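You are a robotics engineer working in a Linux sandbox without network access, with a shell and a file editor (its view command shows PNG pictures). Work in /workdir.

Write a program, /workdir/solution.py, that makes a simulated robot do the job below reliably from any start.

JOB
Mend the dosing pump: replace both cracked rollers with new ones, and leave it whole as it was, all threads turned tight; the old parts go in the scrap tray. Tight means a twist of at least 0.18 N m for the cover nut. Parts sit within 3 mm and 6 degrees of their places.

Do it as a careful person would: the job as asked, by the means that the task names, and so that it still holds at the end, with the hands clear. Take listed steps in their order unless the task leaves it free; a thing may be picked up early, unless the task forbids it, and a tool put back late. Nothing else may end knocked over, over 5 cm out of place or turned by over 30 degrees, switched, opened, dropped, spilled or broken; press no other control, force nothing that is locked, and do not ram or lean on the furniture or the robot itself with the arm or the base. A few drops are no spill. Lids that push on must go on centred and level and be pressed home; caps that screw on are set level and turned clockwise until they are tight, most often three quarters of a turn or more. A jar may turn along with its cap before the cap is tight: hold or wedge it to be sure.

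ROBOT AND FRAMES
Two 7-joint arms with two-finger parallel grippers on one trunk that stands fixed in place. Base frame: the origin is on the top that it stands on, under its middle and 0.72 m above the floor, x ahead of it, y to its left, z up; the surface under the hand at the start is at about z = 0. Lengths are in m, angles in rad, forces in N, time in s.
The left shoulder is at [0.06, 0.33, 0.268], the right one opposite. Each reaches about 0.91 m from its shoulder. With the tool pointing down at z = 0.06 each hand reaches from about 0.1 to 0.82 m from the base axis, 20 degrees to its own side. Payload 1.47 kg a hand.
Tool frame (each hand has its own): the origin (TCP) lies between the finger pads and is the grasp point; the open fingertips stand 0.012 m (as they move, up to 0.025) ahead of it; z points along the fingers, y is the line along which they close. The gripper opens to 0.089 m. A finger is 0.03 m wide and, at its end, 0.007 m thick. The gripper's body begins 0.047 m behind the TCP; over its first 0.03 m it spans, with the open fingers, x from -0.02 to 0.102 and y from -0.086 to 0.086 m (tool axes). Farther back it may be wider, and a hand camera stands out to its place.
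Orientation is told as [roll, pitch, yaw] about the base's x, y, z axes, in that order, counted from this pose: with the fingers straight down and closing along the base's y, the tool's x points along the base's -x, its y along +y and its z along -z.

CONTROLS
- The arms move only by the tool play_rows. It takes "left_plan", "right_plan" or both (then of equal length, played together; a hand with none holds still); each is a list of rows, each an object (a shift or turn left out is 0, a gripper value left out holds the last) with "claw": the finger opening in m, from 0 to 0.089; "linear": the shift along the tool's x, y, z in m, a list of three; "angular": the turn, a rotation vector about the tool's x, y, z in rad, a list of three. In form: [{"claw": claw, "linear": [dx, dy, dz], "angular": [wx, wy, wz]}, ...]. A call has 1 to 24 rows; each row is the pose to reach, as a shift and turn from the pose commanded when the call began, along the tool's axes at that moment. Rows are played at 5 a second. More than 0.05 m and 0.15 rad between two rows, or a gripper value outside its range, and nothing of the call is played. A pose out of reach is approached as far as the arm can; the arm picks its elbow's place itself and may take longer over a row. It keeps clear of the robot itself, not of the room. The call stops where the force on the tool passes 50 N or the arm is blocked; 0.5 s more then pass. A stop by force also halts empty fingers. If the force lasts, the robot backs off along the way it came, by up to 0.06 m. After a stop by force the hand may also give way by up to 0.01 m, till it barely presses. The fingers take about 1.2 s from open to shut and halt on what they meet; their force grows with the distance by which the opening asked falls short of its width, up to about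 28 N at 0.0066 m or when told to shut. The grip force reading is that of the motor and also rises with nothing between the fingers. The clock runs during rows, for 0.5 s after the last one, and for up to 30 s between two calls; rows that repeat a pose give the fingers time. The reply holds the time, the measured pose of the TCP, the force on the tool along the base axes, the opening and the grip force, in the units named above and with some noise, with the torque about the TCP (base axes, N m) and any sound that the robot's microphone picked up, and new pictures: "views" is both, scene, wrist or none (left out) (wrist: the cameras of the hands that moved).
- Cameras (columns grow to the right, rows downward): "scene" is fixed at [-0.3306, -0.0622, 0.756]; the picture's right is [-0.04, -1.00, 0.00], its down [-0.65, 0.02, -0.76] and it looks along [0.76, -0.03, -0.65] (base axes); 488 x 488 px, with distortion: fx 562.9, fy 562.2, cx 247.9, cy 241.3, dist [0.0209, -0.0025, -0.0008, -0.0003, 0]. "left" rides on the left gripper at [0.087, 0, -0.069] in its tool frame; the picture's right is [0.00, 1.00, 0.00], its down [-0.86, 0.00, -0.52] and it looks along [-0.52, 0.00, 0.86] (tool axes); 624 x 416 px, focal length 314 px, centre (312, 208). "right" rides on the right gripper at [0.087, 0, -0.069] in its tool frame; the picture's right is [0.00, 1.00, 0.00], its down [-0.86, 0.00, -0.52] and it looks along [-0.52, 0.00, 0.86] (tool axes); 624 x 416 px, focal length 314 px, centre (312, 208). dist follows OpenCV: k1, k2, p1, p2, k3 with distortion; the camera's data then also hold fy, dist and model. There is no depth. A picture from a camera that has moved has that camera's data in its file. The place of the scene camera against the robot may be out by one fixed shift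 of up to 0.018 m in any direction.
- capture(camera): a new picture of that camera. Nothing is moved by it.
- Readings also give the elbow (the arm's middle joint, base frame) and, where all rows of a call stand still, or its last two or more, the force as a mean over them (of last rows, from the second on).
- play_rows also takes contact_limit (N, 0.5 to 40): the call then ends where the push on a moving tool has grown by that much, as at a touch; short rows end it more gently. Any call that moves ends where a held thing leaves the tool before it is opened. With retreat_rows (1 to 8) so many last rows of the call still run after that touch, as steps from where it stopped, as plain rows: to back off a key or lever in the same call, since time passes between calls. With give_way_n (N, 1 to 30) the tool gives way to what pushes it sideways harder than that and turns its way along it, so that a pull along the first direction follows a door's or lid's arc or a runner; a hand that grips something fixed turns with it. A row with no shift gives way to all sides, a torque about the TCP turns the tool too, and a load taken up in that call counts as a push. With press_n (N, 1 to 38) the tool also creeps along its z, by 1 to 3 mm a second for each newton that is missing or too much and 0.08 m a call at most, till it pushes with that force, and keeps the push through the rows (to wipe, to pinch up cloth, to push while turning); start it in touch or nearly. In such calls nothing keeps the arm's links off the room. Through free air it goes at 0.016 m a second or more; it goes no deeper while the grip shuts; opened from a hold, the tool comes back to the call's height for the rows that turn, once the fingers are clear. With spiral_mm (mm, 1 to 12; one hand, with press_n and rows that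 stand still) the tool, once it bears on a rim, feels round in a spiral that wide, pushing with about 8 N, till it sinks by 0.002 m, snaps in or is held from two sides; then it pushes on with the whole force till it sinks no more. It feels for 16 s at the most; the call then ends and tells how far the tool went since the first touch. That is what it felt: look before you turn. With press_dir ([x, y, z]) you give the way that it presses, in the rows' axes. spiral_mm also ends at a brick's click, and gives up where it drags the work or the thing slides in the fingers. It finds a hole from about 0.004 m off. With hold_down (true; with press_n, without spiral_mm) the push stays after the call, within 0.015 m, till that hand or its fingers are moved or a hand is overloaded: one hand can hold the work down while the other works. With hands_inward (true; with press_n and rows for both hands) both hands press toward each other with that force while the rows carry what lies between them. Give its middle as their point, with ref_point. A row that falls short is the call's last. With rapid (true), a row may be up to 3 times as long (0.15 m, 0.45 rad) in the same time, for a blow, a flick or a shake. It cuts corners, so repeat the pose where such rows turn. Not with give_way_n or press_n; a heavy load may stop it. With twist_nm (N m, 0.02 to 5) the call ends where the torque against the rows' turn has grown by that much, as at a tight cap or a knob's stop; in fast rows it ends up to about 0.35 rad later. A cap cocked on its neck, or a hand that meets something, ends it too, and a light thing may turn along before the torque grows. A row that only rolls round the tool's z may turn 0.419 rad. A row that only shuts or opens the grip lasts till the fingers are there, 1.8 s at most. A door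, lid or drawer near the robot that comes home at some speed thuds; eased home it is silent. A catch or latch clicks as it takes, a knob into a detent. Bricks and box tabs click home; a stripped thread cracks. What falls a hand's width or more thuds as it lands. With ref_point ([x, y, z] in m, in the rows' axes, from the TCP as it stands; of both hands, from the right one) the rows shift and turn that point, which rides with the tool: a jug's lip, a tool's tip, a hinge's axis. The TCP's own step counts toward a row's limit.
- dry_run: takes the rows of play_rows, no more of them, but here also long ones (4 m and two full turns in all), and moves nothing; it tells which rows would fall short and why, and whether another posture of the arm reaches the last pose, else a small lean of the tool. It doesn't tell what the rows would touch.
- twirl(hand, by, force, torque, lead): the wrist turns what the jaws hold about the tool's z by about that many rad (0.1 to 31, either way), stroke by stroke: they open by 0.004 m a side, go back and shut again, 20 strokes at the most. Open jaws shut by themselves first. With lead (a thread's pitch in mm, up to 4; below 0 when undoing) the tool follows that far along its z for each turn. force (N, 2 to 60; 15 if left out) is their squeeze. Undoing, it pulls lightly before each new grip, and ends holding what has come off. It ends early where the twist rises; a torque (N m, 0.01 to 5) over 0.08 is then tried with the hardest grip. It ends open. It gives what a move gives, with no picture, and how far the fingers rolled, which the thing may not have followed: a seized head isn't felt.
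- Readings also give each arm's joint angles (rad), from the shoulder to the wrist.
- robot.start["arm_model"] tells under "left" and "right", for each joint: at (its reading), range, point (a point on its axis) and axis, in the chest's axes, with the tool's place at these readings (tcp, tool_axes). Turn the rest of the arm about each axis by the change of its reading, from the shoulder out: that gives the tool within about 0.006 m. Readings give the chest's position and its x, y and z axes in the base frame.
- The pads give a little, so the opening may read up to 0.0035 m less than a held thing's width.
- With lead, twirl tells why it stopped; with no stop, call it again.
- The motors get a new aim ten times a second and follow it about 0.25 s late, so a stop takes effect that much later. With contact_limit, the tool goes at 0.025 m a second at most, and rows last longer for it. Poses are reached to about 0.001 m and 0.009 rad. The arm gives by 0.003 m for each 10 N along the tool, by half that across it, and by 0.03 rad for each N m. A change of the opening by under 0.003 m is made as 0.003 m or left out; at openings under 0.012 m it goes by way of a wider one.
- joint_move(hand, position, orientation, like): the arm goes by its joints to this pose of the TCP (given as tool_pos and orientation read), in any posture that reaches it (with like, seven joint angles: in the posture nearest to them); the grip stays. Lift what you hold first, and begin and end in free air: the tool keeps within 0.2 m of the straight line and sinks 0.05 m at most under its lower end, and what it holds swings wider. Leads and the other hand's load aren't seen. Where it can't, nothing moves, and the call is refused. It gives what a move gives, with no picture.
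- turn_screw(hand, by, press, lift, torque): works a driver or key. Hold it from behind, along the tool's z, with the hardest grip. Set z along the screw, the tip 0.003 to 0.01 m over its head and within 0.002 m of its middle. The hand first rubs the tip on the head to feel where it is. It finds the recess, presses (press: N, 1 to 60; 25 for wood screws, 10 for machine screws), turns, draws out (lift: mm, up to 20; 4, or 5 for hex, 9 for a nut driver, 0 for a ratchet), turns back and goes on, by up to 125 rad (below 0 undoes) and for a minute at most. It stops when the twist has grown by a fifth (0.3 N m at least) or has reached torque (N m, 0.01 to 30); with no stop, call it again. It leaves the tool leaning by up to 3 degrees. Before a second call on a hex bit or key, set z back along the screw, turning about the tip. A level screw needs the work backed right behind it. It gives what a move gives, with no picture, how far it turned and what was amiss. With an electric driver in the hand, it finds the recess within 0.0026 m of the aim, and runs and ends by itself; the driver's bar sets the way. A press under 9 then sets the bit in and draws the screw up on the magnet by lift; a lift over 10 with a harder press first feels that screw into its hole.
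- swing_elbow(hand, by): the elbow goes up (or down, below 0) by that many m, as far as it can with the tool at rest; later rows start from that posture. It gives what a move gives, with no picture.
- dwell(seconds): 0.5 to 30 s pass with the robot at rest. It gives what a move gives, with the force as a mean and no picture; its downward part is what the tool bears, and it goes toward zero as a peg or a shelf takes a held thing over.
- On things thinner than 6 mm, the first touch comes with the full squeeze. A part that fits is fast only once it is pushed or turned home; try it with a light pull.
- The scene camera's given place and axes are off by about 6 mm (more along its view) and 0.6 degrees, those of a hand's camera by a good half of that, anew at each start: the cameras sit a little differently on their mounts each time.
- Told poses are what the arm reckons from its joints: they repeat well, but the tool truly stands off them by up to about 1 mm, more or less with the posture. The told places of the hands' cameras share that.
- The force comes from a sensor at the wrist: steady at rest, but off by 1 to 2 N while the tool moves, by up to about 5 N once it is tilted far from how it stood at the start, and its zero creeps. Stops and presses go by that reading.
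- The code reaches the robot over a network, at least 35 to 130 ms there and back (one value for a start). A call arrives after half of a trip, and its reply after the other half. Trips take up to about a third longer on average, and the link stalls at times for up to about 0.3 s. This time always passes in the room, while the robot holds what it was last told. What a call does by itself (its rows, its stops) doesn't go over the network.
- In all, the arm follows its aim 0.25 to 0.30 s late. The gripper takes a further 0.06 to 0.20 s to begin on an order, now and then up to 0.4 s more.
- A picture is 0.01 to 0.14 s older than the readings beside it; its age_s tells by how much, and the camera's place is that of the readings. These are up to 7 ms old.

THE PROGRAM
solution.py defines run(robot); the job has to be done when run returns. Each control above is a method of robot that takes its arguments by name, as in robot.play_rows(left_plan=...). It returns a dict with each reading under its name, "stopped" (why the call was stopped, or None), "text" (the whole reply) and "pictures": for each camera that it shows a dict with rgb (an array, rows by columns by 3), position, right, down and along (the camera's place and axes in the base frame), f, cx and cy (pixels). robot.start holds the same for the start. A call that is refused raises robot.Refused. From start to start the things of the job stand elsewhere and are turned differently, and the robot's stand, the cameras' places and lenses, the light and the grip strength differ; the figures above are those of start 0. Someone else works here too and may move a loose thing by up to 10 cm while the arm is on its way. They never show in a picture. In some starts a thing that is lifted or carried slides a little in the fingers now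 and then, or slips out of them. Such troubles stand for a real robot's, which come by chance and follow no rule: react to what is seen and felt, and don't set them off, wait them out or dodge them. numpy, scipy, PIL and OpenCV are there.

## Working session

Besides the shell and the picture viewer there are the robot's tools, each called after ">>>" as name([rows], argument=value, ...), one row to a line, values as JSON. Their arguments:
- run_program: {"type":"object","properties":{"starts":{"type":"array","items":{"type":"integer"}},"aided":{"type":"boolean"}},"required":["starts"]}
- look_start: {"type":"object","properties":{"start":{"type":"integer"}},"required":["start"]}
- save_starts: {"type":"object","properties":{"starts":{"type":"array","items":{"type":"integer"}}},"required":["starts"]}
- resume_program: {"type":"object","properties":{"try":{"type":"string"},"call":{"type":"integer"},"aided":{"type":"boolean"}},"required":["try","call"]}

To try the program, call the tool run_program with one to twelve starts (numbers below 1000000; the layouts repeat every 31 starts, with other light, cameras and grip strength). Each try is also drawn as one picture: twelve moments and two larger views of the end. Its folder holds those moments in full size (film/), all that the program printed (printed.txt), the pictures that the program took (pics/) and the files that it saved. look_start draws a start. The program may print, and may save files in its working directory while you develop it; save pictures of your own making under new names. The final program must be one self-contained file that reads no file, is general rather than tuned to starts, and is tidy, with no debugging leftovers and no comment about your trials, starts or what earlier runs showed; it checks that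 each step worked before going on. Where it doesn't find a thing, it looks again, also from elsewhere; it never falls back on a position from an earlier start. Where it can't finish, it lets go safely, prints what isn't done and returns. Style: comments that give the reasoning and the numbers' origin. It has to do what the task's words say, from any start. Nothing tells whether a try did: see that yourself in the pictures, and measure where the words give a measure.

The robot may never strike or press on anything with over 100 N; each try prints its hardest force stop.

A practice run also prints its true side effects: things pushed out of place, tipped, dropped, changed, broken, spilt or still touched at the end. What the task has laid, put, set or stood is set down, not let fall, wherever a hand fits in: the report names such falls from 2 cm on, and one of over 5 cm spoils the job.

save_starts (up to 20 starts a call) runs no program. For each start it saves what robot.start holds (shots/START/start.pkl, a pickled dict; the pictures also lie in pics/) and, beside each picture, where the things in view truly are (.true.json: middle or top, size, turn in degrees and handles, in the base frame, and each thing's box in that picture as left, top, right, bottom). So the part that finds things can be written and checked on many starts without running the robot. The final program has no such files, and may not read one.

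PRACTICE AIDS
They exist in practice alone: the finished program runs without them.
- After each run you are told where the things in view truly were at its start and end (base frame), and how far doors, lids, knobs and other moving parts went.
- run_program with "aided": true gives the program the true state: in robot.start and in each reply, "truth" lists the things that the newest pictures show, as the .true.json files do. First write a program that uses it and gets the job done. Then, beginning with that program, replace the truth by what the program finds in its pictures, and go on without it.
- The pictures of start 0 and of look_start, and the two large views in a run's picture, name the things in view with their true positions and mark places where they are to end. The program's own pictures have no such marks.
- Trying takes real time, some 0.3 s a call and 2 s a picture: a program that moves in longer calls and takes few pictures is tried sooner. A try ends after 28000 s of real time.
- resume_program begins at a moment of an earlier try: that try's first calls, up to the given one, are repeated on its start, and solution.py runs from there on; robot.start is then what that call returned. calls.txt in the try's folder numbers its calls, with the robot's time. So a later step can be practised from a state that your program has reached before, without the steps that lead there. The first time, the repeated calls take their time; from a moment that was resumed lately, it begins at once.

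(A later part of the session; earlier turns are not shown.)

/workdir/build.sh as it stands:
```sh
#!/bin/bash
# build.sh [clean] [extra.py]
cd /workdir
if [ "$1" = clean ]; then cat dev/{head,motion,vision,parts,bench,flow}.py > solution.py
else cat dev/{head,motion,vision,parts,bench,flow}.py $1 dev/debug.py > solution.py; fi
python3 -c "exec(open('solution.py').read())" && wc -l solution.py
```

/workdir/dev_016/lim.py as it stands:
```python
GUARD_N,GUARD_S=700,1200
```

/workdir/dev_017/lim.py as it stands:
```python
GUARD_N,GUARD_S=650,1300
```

```bash
cd /workdir && cat dev/debug.py dev/data.py dev/lim.py dset.py t_lib.py ed.py; nproc; free -g
```

```text
# ---- practice only: logging and hard limits on a try ----
import time as _time, traceback as _tb, json as _json
GUARD_N,GUARD_S=globals().get('GUARD_N',900),globals().get('GUARD_S',1800)
class _Abort(BaseException): pass
_S={'t':0,'n':0,'truth':{},'dry':0,'pic':0,'m':None}
def _log(*a): print('[%d %.0fs]'%(_S['n'],_S['t']),*a)
def _r(x,k=1000,d=1): return np.round(np.asarray(x,float)*k,d).tolist()
import os as _os, random as _random
_START=int((re.findall(r'start(\d+)',_os.getcwd()) or [0])[0]); _RND=_random.Random(_START)
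DROP=globals().get('DROP',lambda part,n,rnd:False)   # whether the n-th carry of this part is dropped
def _maybe_drop(kw):
    m=_S['m']; part=getattr(m,'held',None)
    if not part or 'press_n' in kw: return False
    key=[x for x in kw if 'plan' in x][0]; rows=kw[key]; c=_S.get('carry')
    if c is None or c['grip'] is not part.held_axes: c=_S['carry']={'grip':part.held_axes,'z':m.arm.aim[2],'left':None}
    for j,row in enumerate(rows):
        z=(m.arm.aim+m.arm.aim_axes@np.array(row.get('linear',[0,0,0.])))[2]
        if c['left'] is None and z>c['z']+0.03:
            part.carries=getattr(part,'carries',0)+1
            c['left']=_RND.randint(0,14) if DROP(part,part.carries,_RND) else 1e9
        if c['left'] is not None:
            c['left']-=1
            if c['left']<0:
                c['left']=1e9; rows=[dict(r) for r in (rows+rows[-1:]*4)[:min(j+5,24)]]
                for r in rows[j:]: r['claw']=min(m.arm.width+0.012,0.089)
                kw[key]=rows; _log('  TESTDROP',part.name,'z',_r(z)); return True
    return False
class _Guard:
    def __init__(s,robot,calls,secs):
        s._r=robot; s._calls=calls; s._end=_time.time()+secs; s.start=robot.start; s.Refused=robot.Refused
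    def __getattr__(s,k):
        f=getattr(s._r,k)
        def g(*a,**kw):
            _S['n']+=1
            if _S['n']>s._calls or _time.time()>s._end: raise _Abort()
            dropped=k=='play_rows' and _maybe_drop(kw)
            try:
                r=f(*a,**kw)
                if dropped:
                    _S['n']+=1; key=[x for x in kw if 'plan' in x][0]; r=f(**{key:[{'claw':0.0}]}); r['stopped']='test drop'
            except s.Refused as e: _log('REFUSED',k,e); raise
            _S['t']=r.get('t',_S['t'])
            if 'truth' in r and k=='capture': _S['truth']=r['truth']
            if k=='dry_run':
                _S['dry']+=1
                if 'short' in r['text']: _log('  dry',len(list(kw.values())[0]),r['text'][26:190])
            elif k=='capture':
                m=_S['m']; _log('  pic',_json.dumps({'p':_r(m.arm.pose.place,1,4),'o':_r(m.arm.read('orientation'),1,3),'w':m.arm.width}))
            else:
                if k in('swing_elbow','joint_move'): _log('  ',k,r[kw['hand']+'_joint angles'])
                sd=_S['m'].arm.side; t=r['text']; heard=[l for l in t.split('\n') if 'heard' in l or 'reach' in l]
                if r['stopped'] or heard: _log('  ',k,{a:b for a,b in kw.items() if 'plan' not in a},str(r['stopped'])[:75 if 'as much as' in str(r['stopped']) else 200],heard,'p',_r(r[sd+'_tool_pos']),'F',r[sd+'_contact_force'],'w',r[sd+'_grip_width'])
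            return r
        return g
_NAME={'nut':'cover nut','cover':'pump cover','rotor cap':'rotor cap','rotor bar':'rotor bar','cracked roller':'cracked roller','new roller':'roller','scrap tray':'scrap tray'}
def _true(part,top=None):
    top=part.top if top is None else top
    T=[t for t in _S['truth'] if t['name']==_NAME[part.name]]
    if not T: return 'no truth'
    t=min(T,key=lambda t:np.linalg.norm(np.array(t['centre'][:2])-top[:2]))
    return 'err %s tilt %s dyaw %.0f'%(_r(top-at(t['centre'],t['foot_top_z'][1])),t['tilt'],np.degrees(wrap(2*(part.yaw-np.radians(t['yaw'])+(np.pi/2 if part.kind in(COVER,TRAY) else 0)))/2))
def _wrap(cls,name,post=None,pre=True):
    f=getattr(cls,name,None)
    if f is None: return
    def g(self,*a,**kw):
        if pre: _log(name,*[x.name for x in a if isinstance(x,Part)])
        try: r=f(self,*a,**kw)
        except Failure as e:
            if pre: _log(' FAIL',name,e)
            raise
        if post:
            try: o=post(self,r,*a)
            except Exception as e: o='logerr %r'%e
            if not isinstance(o,str) or o: _log(' ',name,'->',str(o).replace('np.float64',''))
        return r
    setattr(cls,name,g)
def _pumperr(m,r,*a):
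    T=[t for t in _S['truth'] if t['name']=='pump cover']
    return _r(m.pump.place),round(m.pump.yaw,3),'err',[(_r(m.pump.place-t['centre'][:2]),round(wrap(m.pump.yaw-np.radians(t['yaw'])),3)) for t in T],'mount',_r(m.arm.mount,1,4),'gains',_r(m.arm.gains,1,3),m.arm.side
_wrap(Mechanic,'find_pump',_pumperr); _wrap(Mechanic,'measure_pump',_pumperr)
_wrap(Mechanic,'park',lambda m,r,a:(a.side,_r(a.pose.place),a.read('joint angles').tolist()))
_wrap(Mechanic,'survey',lambda m,r:[(_r(p.top,1000,0),_true(p)) for p in [m.tray]+m.new_rollers])
_wrap(Mechanic,'recognise',lambda m,r,p,v:(r,_r(p.top),_true(p)),False)
_wrap(Mechanic,'approach',lambda m,r,*a:(_r(r[0],1000,0),round(np.degrees(wrap(r[1]))),round(r[2],2),round(r[3],2),'room',_r(np.ravel(m.room([r],hand_points(m.arm.width),_S.get('skip'))),1000,0),'q',m.arm.read('joint angles').round(1).tolist()),False)
_settle=settle
def settle(view,kind,top,yaw,reaches=(7,4,3)):
    import sys
    r=_settle(view,kind,top,yaw,reaches); fn=sys._getframe(1).f_code.co_name
    if fn!='sightings':
        p=sys._getframe(1).f_locals.get('part'); p=_S['m'].tray if kind is TRAY else p
        _log('  seen',fn,_r(r.top-top),round(r.share,2),_true(p,top) if p else '')
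    return r
_wrap(Mechanic,'close_on',lambda m,r,p:(_r(p.offset),_true(p),m.arm.width) if p.kind is not NUT or p.top[2]<.05 else '',False)
_wrap(Mechanic,'free_spots',lambda m,r,p:[(_r(a[:2],1000,0),round(np.degrees(b))) for a,b in r[:3]],False)
#,lambda m,r:m.read('joint angles').round(1).tolist() if 'elbow' in m.reply['text'][:60] else '',False)
_wrap(Mechanic,'lower',lambda m,r,*a:(_r(r),'F',m.arm.read('contact_force').tolist()),False)
_wrap(Mechanic,'reach_for',lambda m,r,*a:_r(r,1,2),False)
_wrap(Mechanic,'wind_up',lambda m,r,*a:(r,round(a[2],2),_r(a[3],1,2),_r(m.arm.pose.place),_r(a[0].top[2])),False)
_wrap(Arm,'roll',lambda m,r,*a:(round(r,2),'z',_r(m.pose.place[2]),'F',m.read('contact_force').tolist(),'T',m.read('ft_torque')[2],'w',m.width) if m.width<0.03 and abs(r)>.16 else '',False)
for _n in ('search','take_out','pick_up','lay_aside','scrap','put_in','fetch','unscrew','tighten','leave','right_up','inspect'): _wrap(Mechanic,_n)
_rk=Mechanic.ranked
def _rk2(self,c,o,skip):
    _S['skip']=skip; t=_time.process_time(); r=_rk(self,c,o,skip); _log('  ranked',len(r),'of',len(c),'%.1f s'%(_time.process_time()-t)); return r
Mechanic.ranked=_rk2
_init=Mechanic.__init__
def _i(self,robot): _init(self,robot); _S['m']=self
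Mechanic.__init__=_i
_run=run
def run(robot):
    import signal,sys,io
    def _al(*a): raise _Abort()
    try:
        signal.signal(signal.SIGALRM,_al); signal.alarm(GUARD_S+120)
    except Exception as e: print('no alarm',e)
    t=_time.time(); out=sys.stdout; buf=open('log.txt','w',buffering=1); sys.stdout=buf
    try: _run(_Guard(robot,GUARD_N,GUARD_S))
    except _Abort: print('GUARD ABORT')
    except Exception: print('CRASH',_tb.format_exc())
    sys.stdout=out; buf.close()
    L=open('log.txt').read().split('\n')
    key=[l[:170] for l in L if not l.startswith('[') and l]
    print('\n'.join(key[-10:])); print('calls %d dry %d robot %.0f s wall %.0f s'%(_S['n'],_S['dry'],_S['t'],_time.time()-t))
GUARD_N,GUARD_S=900,1200
import pickle
def DROP(part,n,rnd):
    if _START%3==0: return part.kind in (COVER,NEW_ROLLER)
    return part.kind is not COVER
class _Skip(Exception): pass
_DATA=[]
def _search(self,part,_o=Mechanic.search):
    if part.where!='lost': return _o(self,part)
    self.robot.dwell(seconds=1.0)
    others=[p for p in self.parts if p is not part and _NAME[p.name]==_NAME[part.name]]
    def find():
        T=[t for t in _S['truth'] if t['name']==_NAME[part.name] and all(np.linalg.norm(np.array(t['centre'][:2])-p.top[:2])>0.008 for p in others)]
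        return T[0] if T else None
    views=[]; t=None; hand=self.arm.aim.copy()
    for v in self.looks([part.top,self.pump.point(-0.15,0,0),self.pump.point(0.05,0,0)],0.26):
        views.append(v); t=find()
        if t: break
    if t:
        c=np.array(t['centre'])+([0,0,0.03] if part.kind is COVER else [0,0,0]); y0=self.arm.bearing(c)+np.pi
        for k in (-1,0,1):
            try: views.append(self.look_closely(c,y0+k*2.0))
            except NoWay: pass
        t=find() or t
    print('DROP',part.name,t and (t['centre'],'uv',_r(self.pump.local(t['centre']),1000,0),'tilt',t['tilt'],'from hand',_r(np.linalg.norm(hand[:2]-t['centre'][:2]),1000,0)),len(views))
    _DATA.append(dict(name=part.name,truth=t,hand=hand,views=[v.__dict__ for v in views],pump=(self.pump.place,self.pump.yaw),parts=[(p.name,p.top,p.yaw,p.where,p.seat,p is part) for p in self.parts],
        map={k:v.astype(np.float32) for k,v in self.map.__dict__.items() if k!='cells'},side=self.arm.side))
    pickle.dump(_DATA,open('data.pkl','wb'))
    if t: part.top=at(t['centre'],t['foot_top_z'][1]); part.where='bench'
    if t and t['centre'][2]>0.05 and part.kind in (COVER,BAR): raise _Abort()
    raise _Skip()
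Mechanic.search=_search
def run(robot):
    m=Mechanic(robot); steps=m.prepare()
    def mv(part): m.get_hold(part); part.spot=None; m.blocked.append(Solid(part.top,0,(0.05,0.05))); m.lay_aside(part)
    for step,part in [(mv,p) for p in m.new_rollers]+steps[:7]:
        try: m.attempt(step,part)
        except _Skip: pass
GUARD_N,GUARD_S=1000,1900
from t_lib import *
exec(open('dev/flow.py').read())
KINDS={'nut':NUT,'cover':COVER,'rotor cap':CAP,'rotor bar':BAR,'cracked roller':OLD_ROLLER,'new roller':NEW_ROLLER,'scrap tray':TRAY}
def samples(pat='02[56]'):
    out=[]
    for f in sorted(glob.glob('runs/%s_start*/data.pkl'%pat)):
        for k,d in enumerate(pickle.load(open(f,'rb'))):
            vs=[]
            for dd in d['views']:
                v=View.__new__(View); v.__dict__.update(dd); vs.append(v)
            d['views']=vs; d['id']=f.split('start')[1].split('/')[0]+'.%d'%k; d['kind']=KINDS[d['name']]
            if d['truth']: d['c']=np.array(d['truth']['centre']); out.append(d)
    return out
def gam(im,g=.7): return np.clip((im/255.)**g*255,0,255).astype(np.uint8)
if __name__=='__main__':
    S=samples(); print(len(S))
    ims=[];lab=[]
    for d in S:
        if d['name'] in sys.argv[1].split(',') and len(d['views'])==4:
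            for v in d['views'][:3]:
                ims.append(crop(gam(bgr(v)),v,d['c'],45,2)); lab.append(d['id']+' t%d'%d['truth']['tilt'])
    mont(ims,'v/a.png',9,1,lab)
import sys,pickle,os,glob,json
import numpy as np
src=''.join(open(f'dev/{n}.py').read() for n in ['head','motion','vision','parts','bench'] if os.path.exists(f'dev/{n}.py'))
exec(src)
from show import P
from mont import mont
def bgr(v): return cv2.cvtColor(np.clip(v.rgb,0,255).astype(np.uint8),cv2.COLOR_RGB2BGR)
def draw(im,v,pts,col=(0,255,255)):
    h=cv2.convexHull((v.project(pts)*16).astype(np.int32)); cv2.polylines(im,[h],True,col,1,cv2.LINE_AA,4)
def load_pic(f):
    d=json.load(open(f[:-4]+'.json')); d['rgb']=cv2.cvtColor(cv2.imread(f),cv2.COLOR_BGR2RGB); return d
def run_meta(run):
    L=open('runs/%s/log.txt'%run).read().split('\n')
    l=[x for x in L if 'measure_pump ->' in x][0]
    t=eval(l.split('->')[1].replace('np.float64',''))
    return Pump(np.array(t[0])/1000,t[1]),np.array(t[5]),np.array(t[7],np.float32),t[8]
def run_views(run):
    """all captures of a run as {log call number: View}; v.tag = step in the log"""
    pump,mount,gains,side=run_meta(run)
    L=[];tag=''
    for x in open('runs/%s/log.txt'%run):
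        if '   pic {' in x: L.append((int(x[1:].split()[0]),json.loads(x.split('pic ')[1]),tag))
        elif x.startswith('[') and x.split('] ')[1][0]!=' ': tag=x.split('] ')[1].strip()
    fs=[f for f in sorted(glob.glob('runs/%s/pics/*.png'%run),key=lambda f:int(f.split('/')[-1].split('_')[0])) if '/000_' not in f]
    assert len(fs)==len(L),(len(fs),len(L))
    out={}
    for f,(n,l,tag) in zip(fs,L):
        ax=Pose(None,*l['o'][::-1]).axes; d=load_pic(f); own=side in f
        v=View(d,gains if own else white_balance(d),mount*own,[np.array(l['p'])+b@ax.T for b in finger_bodies(l['w'])]); v.pos,v.tool,v.w,v.tag,v.own,v.yaw=np.array(l['p']),ax,l['w'],tag,own,l['o'][2]; out[n]=v
    return pump,out
def crop(im,v,p,half=70,k=3):
    c=v.project(np.array(p)).round().astype(int); im=cv2.copyMakeBorder(im,half,half,half,half,0); c=np.clip(c,0,[623,415])
    return cv2.resize(im[c[1]:c[1]+2*half,c[0]:c[0]+2*half],None,fx=k,fy=k,interpolation=cv2.INTER_CUBIC)
def sub(path, old, new, count=1):
    s=open(path).read()
    assert s.count(old)>=1, (path, old[:60])
    if count==1: assert s.count(old)==1, (path, old[:60], s.count(old))
    open(path,'w').write(s.replace(old,new))
def between(path, a, b, new):
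    s=open(path).read(); i=s.index(a); j=s.index(b,i) if b else len(s)
    open(path,'w').write(s[:i]+new+s[j:])
2
               total        used        free      shared  buff/cache   available
Mem:               3           0           2           0           1           3
Swap:              0           0           0
```

```bash
cd /workdir && ./build.sh dev/lim.py && cp -r dev dev_027
```

```text
1644 solution.py
```

>>> run_program(starts=[189,199,203,204,206,207,208,211,212,213,214,216], aided=true)

```text
start 189: the program ran to its end; ended at 661 s after 385 calls; force stops 0; side effects: none; picture: runs/027_start189/film.png
truly, at the start (base frame, m): pump tube middle [0.361, -0.205, 0.063], turned -45.0 degrees; roller middle [0.29, -0.052, 0.015], turned -97.0 degrees; roller middle [0.25, -0.173, 0.015], turned -2.0 degrees; rotor bar middle [0.369, -0.197, 0.082], turned -45.0 degrees; pump cover middle [0.362, -0.204, 0.088], turned -45.0 degrees; rotor cap middle [0.369, -0.197, 0.094], turned -45.0 degrees; cover nut middle [0.318, -0.16, 0.118], turned -45.0 degrees; cover nut middle [0.406, -0.247, 0.118], turned -45.0 degrees; cracked roller middle [0.355, -0.182, 0.065], turned -45.0 degrees; cracked roller middle [0.384, -0.211, 0.065], turned -45.0 degrees; scrap top [0.192, -0.004, 0.007], turned -35.0 degrees; leaflet middle [0.461, 0.093, 0.133], turned -43.0 degrees; scrap tray middle [0.192, -0.004, 0.018], turned -35.0 degrees
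truly, at the end (base frame, m): pump tube middle [0.361, -0.205, 0.063], turned -45.0 degrees; roller middle [0.384, -0.211, 0.065], turned -91.0 degrees; roller middle [0.355, -0.182, 0.065], turned -6.0 degrees; rotor bar middle [0.369, -0.196, 0.082], turned -45.0 degrees; pump cover middle [0.362, -0.204, 0.088], turned -45.0 degrees; rotor cap middle [0.369, -0.197, 0.094], turned 26.0 degrees; cover nut middle [0.318, -0.16, 0.118], turned 58.0 degrees; cover nut middle [0.406, -0.247, 0.118], turned 142.0 degrees; cracked roller middle [0.192, -0.004, 0.019], turned -60.0 degrees; cracked roller middle [0.215, -0.022, 0.019], turned -30.0 degrees; scrap top [0.192, -0.004, 0.007], turned -36.0 degrees; scrap screen middle [0.629, -0.349, 0.017], turned 46.0 degrees; leaflet middle [0.461, 0.093, 0.133], turned -43.0 degrees; scrap tray middle [0.192, -0.004, 0.018], turned -36.0 degrees
The pump is mended.
calls 385 dry 49 robot 661 s wall 440 s

start 199: the program ran to its end; ended at 619 s after 375 calls; force stops 0; side effects: none; picture: runs/027_start199/film.png
truly, at the start (base frame, m): pump tube middle [0.26, -0.15, 0.063], turned -90.0 degrees; roller middle [0.366, -0.216, 0.015], turned -20.0 degrees; roller middle [0.226, 0.122, 0.015], turned -76.0 degrees; rotor bar middle [0.272, -0.15, 0.082], turned -90.0 degrees; pump cover middle [0.262, -0.15, 0.088], turned -90.0 degrees; rotor cap middle [0.272, -0.15, 0.094], turned -90.0 degrees; cover nut middle [0.262, -0.088, 0.118], turned -90.0 degrees; cover nut middle [0.262, -0.212, 0.118], turned -90.0 degrees; cracked roller middle [0.272, -0.171, 0.065], turned -90.0 degrees; scrap top [0.255, 0.24, 0.007], turned -90.0 degrees; scrap screen middle [0.348, -0.442,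 0.017], turned 1.0 degrees; leaflet middle [0.581, 0.041, 0.133], turned -84.0 degrees; scrap tray middle [0.255, 0.24, 0.018], turned -90.0 degrees
truly, at the end (base frame, m): pump tube middle [0.26, -0.15, 0.063], turned -90.0 degrees; roller middle [0.272, -0.17, 0.065], turned -110.0 degrees; roller middle [0.272, -0.129, 0.065], turned -115.0 degrees; rotor bar middle [0.272, -0.15, 0.082], turned -90.0 degrees; pump cover middle [0.262, -0.15, 0.088], turned -90.0 degrees; rotor cap middle [0.272, -0.15, 0.094], turned -89.0 degrees; cover nut middle [0.262, -0.088, 0.118], turned -172.0 degrees; cover nut middle [0.262, -0.212, 0.118], turned 94.0 degrees; cracked roller middle [0.278, 0.241, 0.019], turned -30.0 degrees; cracked roller middle [0.277, 0.211, 0.019], turned -90.0 degrees; scrap top [0.255, 0.24, 0.007], turned -90.0 degrees; scrap screen middle [0.348, -0.442, 0.017], turned 1.0 degrees; scrap screen middle [0.35, -0.603, 0.017], turned -1.0 degrees; rinse arm middle [0.257, -0.565, 0.014], turned -90.0 degrees; wash arm middle [0.193, -0.56, 0.016], turned -90.0 degrees; leaflet middle [0.581, 0.041, 0.133], turned -84.0 degrees
The pump is mended.
calls 375 dry 43 robot 619 s wall 436 s

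start 203: the program ran to its end; ended at 649 s after 385 calls; force stops 0; side effects: none; picture: runs/027_start203/film.png
truly, at the start (base frame, m): pump tube middle [0.26, -0.15, 0.063], turned -90.0 degrees; roller middle [0.352, -0.272, 0.015], turned -70.0 degrees; roller middle [0.37, -0.125, 0.015], turned 80.0 degrees; rotor bar middle [0.272, -0.15, 0.082], turned -90.0 degrees; pump cover middle [0.262, -0.15, 0.088], turned -90.0 degrees; rotor cap middle [0.272, -0.15, 0.094], turned -90.0 degrees; cover nut middle [0.262, -0.088, 0.118], turned -90.0 degrees; cover nut middle [0.262, -0.212, 0.118], turned -90.0 degrees; cracked roller middle [0.272, -0.129, 0.065], turned -90.0 degrees; cracked roller middle [0.272, -0.171, 0.065], turned -90.0 degrees; scrap top [0.255, 0.24, 0.007], turned -90.0 degrees; scrap screen middle [0.348, -0.442, 0.017], turned 1.0 degrees; leaflet middle [0.589, -0.038, 0.133], turned -81.0 degrees; scrap tray middle [0.255, 0.24, 0.018], turned -90.0 degrees
truly, at the end (base frame, m): pump tube middle [0.26, -0.15, 0.063], turned -90.0 degrees; roller middle [0.272, -0.13, 0.065], turned -119.0 degrees; roller middle [0.272, -0.171, 0.065], turned 1.0 degrees; rotor bar middle [0.272, -0.15, 0.082], turned -89.0 degrees; pump cover middle [0.262, -0.15, 0.088], turned -90.0 degrees; rotor cap middle [0.272, -0.15, 0.094], turned -90.0 degrees; cover nut middle [0.262, -0.088, 0.118], turned -78.0 degrees; cover nut middle [0.262, -0.212, 0.118], turned 82.0 degrees; cracked roller middle [0.277, 0.241, 0.019], turned -150.0 degrees; cracked roller middle [0.278, 0.21, 0.019], turned -90.0 degrees; scrap top [0.255, 0.24, 0.007], turned -90.0 degrees; scrap screen middle [0.348, -0.442, 0.017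], turned 1.0 degrees; leaflet middle [0.589, -0.038, 0.133], turned -81.0 degrees; scrap screen middle [0.35, -0.603, 0.017], turned -1.0 degrees; rinse arm middle [0.257, -0.565, 0.014], turned -90.0 degrees; wash arm middle [0.193, -0.56, 0.016], turned -90.0 degrees
The pump is mended.
calls 385 dry 45 robot 649 s wall 453 s

start 204: the program ran to its end; ended at 451 s after 510 calls; force stops 0; side effects: none; picture: runs/027_start204/film.png
truly, at the start (base frame, m): pump tube middle [0.26, -0.15, 0.063], turned -90.0 degrees; roller middle [0.312, -0.269, 0.015], turned -169.0 degrees; roller middle [0.167, -0.261, 0.015], turned 47.0 degrees; rotor bar middle [0.272, -0.15, 0.082], turned -90.0 degrees; pump cover middle [0.262, -0.15, 0.088], turned -90.0 degrees; rotor cap middle [0.272, -0.15, 0.094], turned -90.0 degrees; cover nut middle [0.262, -0.088, 0.118], turned -90.0 degrees; cover nut middle [0.262, -0.212, 0.118], turned -90.0 degrees; cracked roller middle [0.272, -0.129, 0.065], turned -90.0 degrees; cracked roller middle [0.272, -0.171, 0.065], turned -90.0 degrees; scrap top [0.255, 0.24, 0.007], turned -90.0 degrees; scrap screen middle [0.348, -0.442, 0.017], turned 1.0 degrees; scrap screen middle [0.35, -0.603, 0.017], turned -1.0 degrees; leaflet middle [0.559, 0.033, 0.133], turned -82.0 degrees; rinse arm middle [0.257, -0.565, 0.014], turned -90.0 degrees; wash arm middle [0.193, -0.56, 0.016], turned -90.0 degrees
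truly, at the end (base frame, m): pump tube middle [0.26, -0.15, 0.063], turned -90.0 degrees; roller middle [0.312, -0.269, 0.015], turned -169.0 degrees; roller middle [0.167, -0.261, 0.015], turned 46.0 degrees; rotor bar middle [0.115, -0.146, 0.005], turned -90.0 degrees; pump cover middle [0.26, 0.054, 0.04], turned 180.0 degrees; rotor cap middle [0.385, -0.21, 0.01], turned -20.0 degrees; cover nut middle [0.395, -0.15, 0.012], turned 162.0 degrees; cover nut middle [0.385, -0.044, 0.012], turned 141.0 degrees; scrap top [0.255, 0.24, 0.007], turned -90.0 degrees; scrap screen middle [0.348, -0.442, 0.017], turned 1.0 degrees; wash arm middle [0.193, -0.56, 0.016], turned -90.0 degrees; rinse arm middle [0.257, -0.565, 0.014], turned -90.0 degrees; scrap screen middle [0.35, -0.603, 0.017], turned -1.0 degrees
Trying again: the left arm has no way there
Trying again: the left arm has no way there
Trying again: the left arm has no way there
Trying again: the left arm has no way there
Stopped: the left arm has no way there
Not done: fit new roller, fit new roller, fit rotor bar, fit rotor cap, fit cover, fit nut, fit nut
The hand could not be taken clear: the left arm cannot get to [ 0.167 -0.261  0.28 ]
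calls 510 dry 361 robot 451 s wall 457 s

start 206: the program ran to its end; ended at 644 s after 357 calls; force stops 0; side effects: none; picture: runs/027_start206/film.png
truly, at the start (base frame, m): pump tube middle [0.21, -0.15, 0.063], turned -90.0 degrees; roller middle [0.131, -0.028, 0.015], turned -176.0 degrees; rotor bar middle [0.222, -0.15, 0.082], turned -90.0 degrees; pump cover middle [0.212, -0.15, 0.088], turned -90.0 degrees; rotor cap middle [0.222, -0.15, 0.094], turned -90.0 degrees; cover nut middle [0.212, -0.088, 0.118], turned -90.0 degrees; cover nut middle [0.212, -0.212, 0.118], turned -90.0 degrees; cracked roller middle [0.222, -0.129, 0.065], turned -90.0 degrees; cracked roller middle [0.222, -0.171, 0.065], turned -90.0 degrees; leaflet middle [0.532, -0.06, 0.133], turned -100.0 degrees; scrap screen middle [0.298, -0.442, 0.017], turned 1.0 degrees; scrap screen middle [0.3, -0.603, 0.017], turned -1.0 degrees; rinse arm middle [0.207, -0.565, 0.014], turned -90.0 degrees
truly, at the end (base frame, m): pump tube middle [0.21, -0.15, 0.063], turned -90.0 degrees; roller middle [0.222, -0.171, 0.065], turned 75.0 degrees; roller middle [0.222, -0.13, 0.065], turned 155.0 degrees; rotor bar middle [0.222, -0.15, 0.082], turned -90.0 degrees; pump cover middle [0.212, -0.149, 0.088], turned -89.0 degrees; rotor cap middle [0.222, -0.15, 0.094], turned -90.0 degrees; cover nut middle [0.212, -0.088, 0.118], turned 3.0 degrees; cover nut middle [0.212, -0.212, 0.118], turned 136.0 degrees; scrap screen middle [0.298, -0.442, 0.017], turned 1.0 degrees; leaflet middle [0.532, -0.06, 0.133], turned -100.0 degrees; scrap screen middle [0.3, -0.603, 0.017], turned -1.0 degrees; rinse arm middle [0.207, -0.565, 0.014], turned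 -90.0 degrees; wash arm middle [0.143, -0.56, 0.016], turned -90.0 degrees
The pump is mended.
calls 357 dry 43 robot 644 s wall 439 s

start 207: the program ran to its end; ended at 410 s after 231 calls; force stops 0; side effects: none; picture: runs/027_start207/film.png
truly, at the start (base frame, m): pump tube middle [0.16, -0.15, 0.063], turned -90.0 degrees; roller middle [0.19, 0.07, 0.015], turned -36.0 degrees; rotor bar middle [0.172, -0.15, 0.082], turned -90.0 degrees; pump cover middle [0.162, -0.15, 0.088], turned -90.0 degrees; rotor cap middle [0.172, -0.15, 0.094], turned -90.0 degrees; cover nut middle [0.162, -0.088, 0.118], turned -90.0 degrees; cover nut middle [0.162, -0.212, 0.118], turned -90.0 degrees; cracked roller middle [0.172, -0.129, 0.065], turned -90.0 degrees; cracked roller middle [0.172, -0.171, 0.065], turned -90.0 degrees; scrap top [0.142, 0.184, 0.007], turned 72.0 degrees; leaflet middle [0.495, -0.02, 0.133], turned -100.0 degrees
truly, at the end (base frame, m): pump tube middle [0.16, -0.15, 0.063], turned -90.0 degrees; roller middle [0.076, -0.254, 0.015], turned -103.0 degrees; roller middle [0.209, 0.088, 0.012], turned -27.0 degrees; rotor bar middle [0.172, -0.15, 0.082], turned -90.0 degrees; pump cover middle [0.162, -0.15, 0.088], turned -90.0 degrees; rotor cap middle [0.172, -0.15, 0.094], turned -90.0 degrees; cover nut middle [0.29, -0.24, 0.012], turned 124.0 degrees; cover nut middle [0.186, 0.057, 0.012], turned -84.0 degrees; cracked roller middle [0.172, -0.129, 0.065], turned -90.0 degrees; scrap top [0.142, 0.184, 0.007], turned 72.0 degrees; pump barrel middle [0.275, 0.66, 0.049], turned -90.0 degrees; scrap screen middle [0.25, -0.603, 0.017], turned -1.0 degrees
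Trying again: the nut slipped out of the fingers
Trying again: the right arm was stopped on its way
Trying again: the right arm has no way there
Trying again: the right arm has no way there
Stopped: the right arm has no way there
Not done: remove nut, remove cover, remove rotor cap, remove rotor bar, remove cracked roller, remove cracked roller, fit new roller, fit new roller, fit rotor bar, fit r
calls 231 dry 52 robot 410 s wall 290 s

start 208: the program ran to its end; ended at 653 s after 374 calls; force stops 0; side effects: none; picture: runs/027_start208/film.png
truly, at the start (base frame, m): pump tube middle [0.26, -0.25, 0.063], turned -90.0 degrees; roller middle [0.252, -0.06, 0.015], turned 170.0 degrees; roller middle [0.346, -0.094, 0.015], turned 133.0 degrees; rotor bar middle [0.272, -0.25, 0.082], turned -90.0 degrees; pump cover middle [0.262, -0.25, 0.088], turned -90.0 degrees; rotor cap middle [0.272, -0.25, 0.094], turned -90.0 degrees; cover nut middle [0.262, -0.188, 0.118], turned -90.0 degrees; cover nut middle [0.262, -0.312, 0.118], turned -90.0 degrees; cracked roller middle [0.272, -0.229, 0.065], turned -90.0 degrees; cracked roller middle [0.272, -0.271, 0.065], turned -90.0 degrees; scrap top [0.144, 0.07, 0.006], turned -91.0 degrees; scrap screen middle [0.348, -0.542, 0.017], turned 1.0 degrees; scrap screen middle [0.35, -0.703, 0.017], turned -1.0 degrees; rinse arm middle [0.257, -0.665, 0.014], turned -90.0 degrees; leaflet middle [0.558, -0.125, 0.133], turned -100.0 degrees; scrap tray middle [0.144, 0.07, 0.017], turned -91.0 degrees
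truly, at the end (base frame, m): pump tube middle [0.26, -0.25, 0.063], turned -90.0 degrees; roller middle [0.272, -0.229, 0.065], turned -169.0 degrees; roller middle [0.272, -0.271, 0.065], turned 103.0 degrees; rotor bar middle [0.272, -0.25, 0.082], turned -91.0 degrees; pump cover middle [0.262, -0.251, 0.088], turned -90.0 degrees; rotor cap middle [0.272, -0.25, 0.094], turned -169.0 degrees; cover nut middle [0.262, -0.188, 0.118], turned -173.0 degrees; cover nut middle [0.262, -0.312, 0.118], turned 101.0 degrees; cracked roller middle [0.142, 0.069, 0.018], turned -89.0 degrees; cracked roller middle [0.143, 0.099, 0.018], turned -89.0 degrees; scrap top [0.144, 0.07, 0.006], turned -91.0 degrees; scrap screen middle [0.348, -0.542, 0.017], turned 1.0 degrees; leaflet middle [0.558, -0.125, 0.133], turned -100.0 degrees; scrap screen middle [0.35, -0.703, 0.017], turned -1.0 degrees; rinse arm middle [0.257, -0.665, 0.014], turned -90.0 degrees; wash arm middle [0.193, -0.66, 0.016], turned -90.0 degrees
The pump is mended.
calls 374 dry 44 robot 653 s wall 429 s

start 211: the program ran to its end; ended at 685 s after 370 calls; force stops 0; side effects: none; picture: runs/027_start211/film.png
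truly, at the start (base frame, m): pump tube middle [0.26, -0.15, 0.063], turned -90.0 degrees; roller middle [0.192, 0.077, 0.015], turned 105.0 degrees; roller middle [0.111, 0.112, 0.012], turned 18.0 degrees; rotor bar middle [0.272, -0.15, 0.082], turned -90.0 degrees; pump cover middle [0.262, -0.15, 0.088], turned -90.0 degrees; rotor cap middle [0.272, -0.15, 0.094], turned -90.0 degrees; cover nut middle [0.262, -0.088, 0.118], turned -90.0 degrees; cover nut middle [0.262, -0.212, 0.118], turned -90.0 degrees; cracked roller middle [0.272, -0.129, 0.065], turned -90.0 degrees; cracked roller middle [0.272, -0.171, 0.065], turned -90.0 degrees; leaflet middle [0.579, 0.007, 0.133], turned -79.0 degrees; scrap screen middle [0.348, -0.442, 0.017], turned 1.0 degrees; scrap tray middle [0.255, 0.24, 0.018], turned -90.0 degrees
truly, at the end (base frame, m): pump tube middle [0.26, -0.15, 0.063], turned -90.0 degrees; roller middle [0.272, -0.13, 0.065], turned 36.0 degrees; roller middle [0.272, -0.171, 0.065], turned 8.0 degrees; rotor bar middle [0.272, -0.15, 0.082], turned -90.0 degrees; pump cover middle [0.262, -0.15, 0.088], turned -91.0 degrees; rotor cap middle [0.272, -0.15, 0.094], turned -90.0 degrees; cover nut middle [0.262, -0.088, 0.118], turned -163.0 degrees; cover nut middle [0.262, -0.212, 0.118], turned 74.0 degrees; scrap screen middle [0.348, -0.442, 0.017], turned 1.0 degrees; scrap screen middle [0.35, -0.603, 0.017], turned -1.0 degrees; leaflet middle [0.579, 0.007, 0.133], turned -79.0 degrees; rinse arm middle [0.257, -0.565, 0.014], turned -90.0 degrees; wash arm middle [0.193, -0.56, 0.016], turned -90.0 degrees
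The pump is mended.
calls 370 dry 43 robot 685 s wall 444 s

start 212: the program ran to its end; ended at 461 s after 279 calls; force stops 0; side effects: none; picture: runs/027_start212/film.png
truly, at the start (base frame, m): pump tube middle [0.26, -0.15, 0.063], turned -90.0 degrees; roller middle [0.156, 0.103, 0.013], turned 169.0 degrees; roller middle [0.226, -0.003, 0.015], turned -15.0 degrees; rotor bar middle [0.272, -0.15, 0.082], turned -90.0 degrees; pump cover middle [0.262, -0.15, 0.088], turned -90.0 degrees; rotor cap middle [0.272, -0.15, 0.094], turned -90.0 degrees; cover nut middle [0.262, -0.088, 0.118], turned -90.0 degrees; cover nut middle [0.262, -0.212, 0.118], turned -90.0 degrees; cracked roller middle [0.272, -0.129, 0.065], turned -90.0 degrees; scrap top [0.255, 0.24, 0.007], turned -90.0 degrees; scrap screen middle [0.348, -0.442, 0.017], turned 1.0 degrees; leaflet middle [0.592, -0.051, 0.133], turned -101.0 degrees; scrap tray middle [0.255, 0.24, 0.018], turned -90.0 degrees; scrap screen middle [0.35, -0.603, 0.017], turned -1.0 degrees; rinse arm middle [0.257, -0.565, 0.014], turned -90.0 degrees; wash arm middle [0.193, -0.56, 0.016], turned -90.0 degrees
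truly, at the end (base frame, m): pump tube middle [0.26, -0.15, 0.063], turned -90.0 degrees; roller middle [0.156, 0.103, 0.013], turned 169.0 degrees; roller middle [0.272, -0.13, 0.065], turned -66.0 degrees; rotor bar middle [0.24, 0.054, 0.008], turned 0.0 degrees; pump cover middle [0.325, 0.435, 0.037], turned 0.0 degrees; rotor cap middle [0.285, 0.0, 0.01], turned -140.0 degrees; cover nut middle [0.115, -0.145, 0.009], turned 60.0 degrees; cover nut middle [0.144, -0.036, 0.009], turned 96.0 degrees; cracked roller middle [0.279, 0.241, 0.019], turned -30.0 degrees; cracked roller middle [0.279, 0.21, 0.019], turned -90.0 degrees; scrap top [0.255, 0.24, 0.007], turned -90.0 degrees; leaflet middle [0.592, -0.051, 0.133], turned -101.0 degrees; scrap screen middle [0.35, -0.603, 0.017], turned -1.0 degrees; rinse arm middle [0.257, -0.565, 0.014], turned -90.0 degrees; wash arm middle [0.193, -0.56, 0.016], turned -90.0 degrees; scrap tray middle [0.255, 0.24, 0.018], turned -90.0 degrees
Trying again: the new roller is not to be seen
Trying again: the new roller is not to be seen
Trying again: the new roller is not to be seen
Trying again: the new roller is not to be seen
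Stopped: the new roller is not to be seen
Not done: fit new roller, fit rotor bar, fit rotor cap, fit cover, fit nut, fit nut
calls 279 dry 58 robot 461 s wall 307 s

start 213: the program ran to its end; ended at 647 s after 374 calls; force stops 0; side effects: none; picture: runs/027_start213/film.png
truly, at the start (base frame, m): pump tube middle [0.26, -0.15, 0.063], turned -90.0 degrees; roller middle [0.182, 0.07, 0.015], turned 119.0 degrees; roller middle [0.115, 0.125, 0.012], turned 123.0 degrees; rotor bar middle [0.272, -0.15, 0.082], turned -90.0 degrees; pump cover middle [0.262, -0.15, 0.088], turned -90.0 degrees; rotor cap middle [0.272, -0.15, 0.094], turned -90.0 degrees; cover nut middle [0.262, -0.088, 0.118], turned -90.0 degrees; cover nut middle [0.262, -0.212, 0.118], turned -90.0 degrees; cracked roller middle [0.272, -0.171, 0.065], turned -90.0 degrees; scrap top [0.255, 0.24, 0.007], turned -90.0 degrees; leaflet middle [0.55, 0.055, 0.133], turned -90.0 degrees; scrap screen middle [0.348, -0.442, 0.017], turned 1.0 degrees; scrap tray middle [0.255, 0.24, 0.018], turned -90.0 degrees; rinse arm middle [0.257, -0.565, 0.014], turned -90.0 degrees; scrap screen middle [0.35, -0.603, 0.017], turned -1.0 degrees
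truly, at the end (base frame, m): pump tube middle [0.26, -0.15, 0.063], turned -90.0 degrees; roller middle [0.272, -0.129, 0.065], turned -180.0 degrees; roller middle [0.272, -0.171, 0.065], turned 104.0 degrees; rotor bar middle [0.272, -0.15, 0.082], turned -90.0 degrees; pump cover middle [0.262, -0.15, 0.088], turned -90.0 degrees; rotor cap middle [0.272, -0.15, 0.094], turned -81.0 degrees; cover nut middle [0.262, -0.088, 0.118], turned 88.0 degrees; cover nut middle [0.262, -0.212, 0.118], turned 3.0 degrees; cracked roller middle [0.278, 0.243, 0.019], turned -30.0 degrees; cracked roller middle [0.278, 0.213, 0.019], turned -88.0 degrees; scrap top [0.255, 0.24, 0.007], turned -90.0 degrees; scrap screen middle [0.348, -0.442, 0.017], turned 1.0 degrees; scrap screen middle [0.35, -0.603, 0.017], turned -1.0 degrees; rinse arm middle [0.257, -0.565, 0.014], turned -90.0 degrees; leaflet middle [0.55, 0.055, 0.133], turned -90.0 degrees; wash arm middle [0.193, -0.56, 0.016], turned -90.0 degrees
The pump is mended.
calls 374 dry 43 robot 647 s wall 423 s

start 214: the program ran to its end; ended at 639 s after 377 calls; force stops 0; side effects: none; picture: runs/027_start214/film.png
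truly, at the start (base frame, m): pump tube middle [0.26, -0.15, 0.063], turned -90.0 degrees; roller middle [0.204, -0.023, 0.015], turned -42.0 degrees; roller middle [0.246, 0.004, 0.015], turned -95.0 degrees; rotor bar middle [0.272, -0.15, 0.082], turned -90.0 degrees; pump cover middle [0.262, -0.15, 0.088], turned -90.0 degrees; rotor cap middle [0.272, -0.15, 0.094], turned -90.0 degrees; cover nut middle [0.262, -0.088, 0.118], turned -90.0 degrees; cover nut middle [0.262, -0.212, 0.118], turned -90.0 degrees; cracked roller middle [0.272, -0.129, 0.065], turned -90.0 degrees; cracked roller middle [0.272, -0.171, 0.065], turned -90.0 degrees; scrap top [0.255, 0.24, 0.007], turned -90.0 degrees; leaflet middle [0.603, 0.01, 0.133], turned -83.0 degrees; scrap screen middle [0.348, -0.442, 0.017], turned 1.0 degrees
truly, at the end (base frame, m): pump tube middle [0.26, -0.15, 0.063], turned -90.0 degrees; roller middle [0.272, -0.13, 0.065], turned -132.0 degrees; roller middle [0.272, -0.171, 0.065], turned -135.0 degrees; rotor bar middle [0.272, -0.15, 0.082], turned -90.0 degrees; pump cover middle [0.261, -0.15, 0.088], turned -90.0 degrees; rotor cap middle [0.272, -0.15, 0.094], turned -112.0 degrees; cover nut middle [0.262, -0.088, 0.118], turned -165.0 degrees; cover nut middle [0.262, -0.212, 0.118], turned 10.0 degrees; cracked roller middle [0.275, 0.241, 0.019], turned -30.0 degrees; cracked roller middle [0.275, 0.211, 0.019], turned -90.0 degrees; scrap top [0.255, 0.24, 0.007], turned -90.0 degrees; scrap screen middle [0.348, -0.442, 0.017], turned 1.0 degrees; scrap screen middle [0.35, -0.603, 0.017], turned -1.0 degrees; rinse arm middle [0.257, -0.565, 0.014], turned -90.0 degrees; wash arm middle [0.193, -0.56, 0.016], turned -90.0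 degrees; leaflet middle [0.603, 0.01, 0.133], turned -83.0 degrees
The pump is mended.
calls 377 dry 45 robot 639 s wall 434 s

start 216: the program ran to its end; ended at 265 s after 136 calls; force stops 0; side effects: none; picture: runs/027_start216/film.png
truly, at the start (base frame, m): pump tube middle [0.21, -0.2, 0.063], turned -90.0 degrees; roller middle [0.33, -0.123, 0.015], turned -36.0 degrees; roller middle [0.205, 0.024, 0.015], turned 162.0 degrees; rotor bar middle [0.222, -0.2, 0.082], turned -90.0 degrees; pump cover middle [0.212, -0.2, 0.088], turned -90.0 degrees; rotor cap middle [0.222, -0.2, 0.094], turned -90.0 degrees; cover nut middle [0.212, -0.138, 0.118], turned -90.0 degrees; cover nut middle [0.212, -0.262, 0.118], turned -90.0 degrees; cracked roller middle [0.222, -0.179, 0.065], turned -90.0 degrees; scrap top [0.131, 0.142, 0.007], turned -55.0 degrees; scrap screen middle [0.298, -0.492, 0.017], turned 1.0 degrees; scrap screen middle [0.3, -0.653, 0.017], turned -1.0 degrees; leaflet middle [0.559, -0.079, 0.133], turned -91.0 degrees
truly, at the end (base frame, m): pump tube middle [0.21, -0.2, 0.063], turned -90.0 degrees; roller middle [0.33, -0.123, 0.015], turned -36.0 degrees; roller middle [0.205, 0.024, 0.015], turned 162.0 degrees; rotor bar middle [0.222, -0.2, 0.082], turned -90.0 degrees; pump cover middle [0.301, 0.024, 0.04], turned -91.0 degrees; rotor cap middle [0.259, -0.084, 0.01], turned -80.0 degrees; cover nut middle [0.175, -0.05, 0.012], turned -151.0 degrees; cover nut middle [0.345, -0.2, 0.012], turned 56.0 degrees; cracked roller middle [0.222, -0.18, 0.065], turned -90.0 degrees; cracked roller middle [0.222, -0.221, 0.065], turned -90.0 degrees; scrap top [0.131, 0.142, 0.007], turned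 -55.0 degrees; leaflet middle [0.559, -0.079, 0.133], turned -91.0 degrees; scrap screen middle [0.298, -0.492, 0.017], turned 1.0 degrees; scrap screen middle [0.3, -0.653, 0.017], turned -1.0 degrees; rinse arm middle [0.207, -0.615, 0.014], turned -90.0 degrees; scrap tray middle [0.131, 0.142, 0.018], turned -55.0 degrees
Trying again: the left arm has no way there
Trying again: the left arm has no way there
Trying again: the left arm has no way there
Trying again: the left arm has no way there
Stopped: the left arm has no way there
Not done: remove rotor bar, remove cracked roller, remove cracked roller, fit new roller, fit new roller, fit rotor bar, fit rotor cap, fit cover, fit nut, fit nut
calls 136 dry 18 robot 265 s wall 172 s
```

```bash
cd /workdir && grep -v "  pic" runs/027_start216/log.txt | tail -32 | cut -c1-220; echo; echo ======; grep -v "  pic" runs/027_start204/log.txt | grep -n -A28 "pick_up new roller" | head -50 | cut -c1-260
```

```text
[131 257s]   ranked 0 of 12 0.0 s
[131 257s]  FAIL lay_aside the left arm has no way there
Trying again: the left arm has no way there
[131 257s] lay_aside rotor bar
[131 257s]   free_spots -> [([150.0, -95.0], 0), ([325.0, -85.0], 0), ([210.0, -80.0], 0)]
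[131 257s]   ranked 0 of 12 0.0 s
[131 257s]  FAIL lay_aside the left arm has no way there
Trying again: the left arm has no way there
[131 257s] lay_aside rotor bar
[131 257s]   free_spots -> [([150.0, -95.0], 0), ([325.0, -85.0], 0), ([210.0, -80.0], 0)]
[131 257s]   ranked 0 of 12 0.0 s
[131 257s]  FAIL lay_aside the left arm has no way there
Trying again: the left arm has no way there
[131 257s] lay_aside rotor bar
[131 257s]   free_spots -> [([150.0, -95.0], 0), ([325.0, -85.0], 0), ([210.0, -80.0], 0)]
[131 257s]   ranked 0 of 12 0.0 s
[131 257s]  FAIL lay_aside the left arm has no way there
Trying again: the left arm has no way there
[131 257s] lay_aside rotor bar
[131 257s]   free_spots -> [([150.0, -95.0], 0), ([325.0, -85.0], 0), ([210.0, -80.0], 0)]
[131 257s]   ranked 0 of 12 0.0 s
[131 257s]  FAIL lay_aside the left arm has no way there
Stopped: the left arm has no way there
Not done: remove rotor bar, remove cracked roller, remove cracked roller, fit new roller, fit new roller, fit rotor bar, fit rotor cap, fit cover, fit nut, fit nut
[131 257s] leave
[131 257s] lay_aside rotor bar
[131 257s]   free_spots -> [([150.0, -95.0], 0), ([325.0, -85.0], 0), ([210.0, -80.0], 0)]
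[131 257s]   ranked 0 of 12 0.0 s
[131 257s]  FAIL lay_aside the left arm has no way there
[132 260s]    play_rows {'contact_limit': 3} stopped in row 8 (left hand): the force on the tool changed by as much as w [] p [222.6, -200.6, 103.3] F [-0.4, 0.0, 1.3] w 0.02
[133 261s]    play_rows {'contact_limit': 5} stopped in row 2 (left hand): the force on the tool changed by as much as w [] p [222.7, -200.5, 103.3] F [-0.1, -0.1, 0.8] w 0.02
[133 261s]   lower -> (83.3, 'F', [-0.1, -0.1, 0.8])

======
103:[160 323s] pick_up new roller
104-[160 323s]   ranked 94 of 468 2.0 s
105-[161 323s]   dry 17 : row 17 (row 17: the arm would meet the robot's body; short by 0.004 m and 0.0 rad; no clear posture reaches the last pose from here; it does with the tool turned 
106-[162 323s]   dry 17 : row 17 (row 17: the arm would meet the robot's body; short by 0.008 m and 0.0 rad; no clear posture reaches the last pose from here; it does with the tool turned 
107-[164 332s]   approach -> ([168.0, -262.0, 40.0], -130, 0.0, 0.0, 'room', [16.0, 70.0, 2.0], 'q', [1.0, 0.6, 0.5, 1.6, -0.3, 0.9, 2.5])
108-[165 332s]   recognise -> (True, [167.3, -260.8, 27.0], 'err [0.3, 0.2, -0.0] tilt 0 dyaw 43')
109-[167 336s]   lower -> (0.3, 'F', [0.7, 0.5, 0.4])
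110-[168 336s]   seen shows [-0.0, -0.0, 0.0] 0.79 err [0.3, 0.2, -0.0] tilt 0 dyaw 43
111-[169 338s]   close_on -> ([0.1, 0.0, 12.8], 'err [0.3, 0.2, -0.0] tilt 0 dyaw 43', 0.0178)
112-[170 339s] put_in new roller
113-[171 339s]   dry 17 : row 3, 4, 5 (row 3: the arm would meet the other arm; short by 0.037 m and 0.0 rad; another posture of the arm reaches the last pose)
114-[172 339s]   dry 19 : row 2, 3, 4 (row 2: the arm would meet the other arm; short by 0.014 m and 0.0 rad; another posture of the arm reaches the last pose)
115-[173 339s]   dry 16 : row 2, 3 (row 2: the arm would meet the other arm; short by 0.057 m and 0.0 rad; another posture of the arm reaches the last pose)
116-[174 339s]   dry 17 : row 2, 3 (row 2: the arm would meet the other arm; short by 0.057 m and 0.0 rad; another posture of the arm reaches the last pose)
117-[175 339s]   dry 17 : row 2, 3 (row 2: the arm would meet the other arm; short by 0.057 m and 0.0 rad; another posture of the arm reaches the last pose)
118-[176 339s]   dry 11 : row 3, 4 (row 3: the arm would meet the other arm; short by 0.037 m and 0.0 rad; another posture of the arm reaches the last pose)
119-[177 339s]   dry 13 : row 2, 3, 4 (row 2: the arm would meet the other arm; short by 0.014 m and 0.0 rad; another posture of the arm reaches the last pose)
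120-[178 339s]   dry 20 : row 2, 3, 4 (row 2: the arm would meet the other arm; short by 0.014 m and 0.0 rad; another posture of the arm reaches the last pose)
121-[179 339s]   dry 18 : row 2, 3, 4 (row 2: the arm would meet the other arm; short by 0.014 m and 0.0 rad; another posture of the arm reaches the last pose)
122-[180 339s]   dry 17 : row 2, 3, 4 (row 2: the arm would meet the other arm; short by 0.014 m and 0.0 rad; another posture of the arm reaches the last pose)
123-[180 339s]  FAIL put_in the left arm has no way there
124-Trying again: the left arm has no way there
125-[180 339s] lay_aside new roller
126-[180 339s]   free_spots -> [([375.0, -100.0], 0), ([410.0, -95.0], 0), ([385.0, 20.0], 0)]
127-[180 339s]   ranked 57 of 108 0.4 s
128-[181 339s]   dry 15 : row 2, 3, 4 (row 2: the arm would meet the other arm; short by 0.008 m and 0.0 rad; another posture of the arm reaches the last pose)
129-[182 339s]   dry 17 : row 2, 3, 4 (row 2: the arm would meet the other arm; short by 0.008 m and 0.0 rad; another posture of the arm reaches the last pose)
130-[183 339s]   dry 23 : row 2, 3, 4 (row 2: the arm would meet the other arm; short by 0.008 m and 0.0 rad; another posture of the arm reaches the last pose)
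131-[184 339s]   dry 16 : row 2, 3 (row 2: the arm would meet the other arm; short by 0.048 m and 0.0 rad; another posture of the arm reaches the last pose)
```

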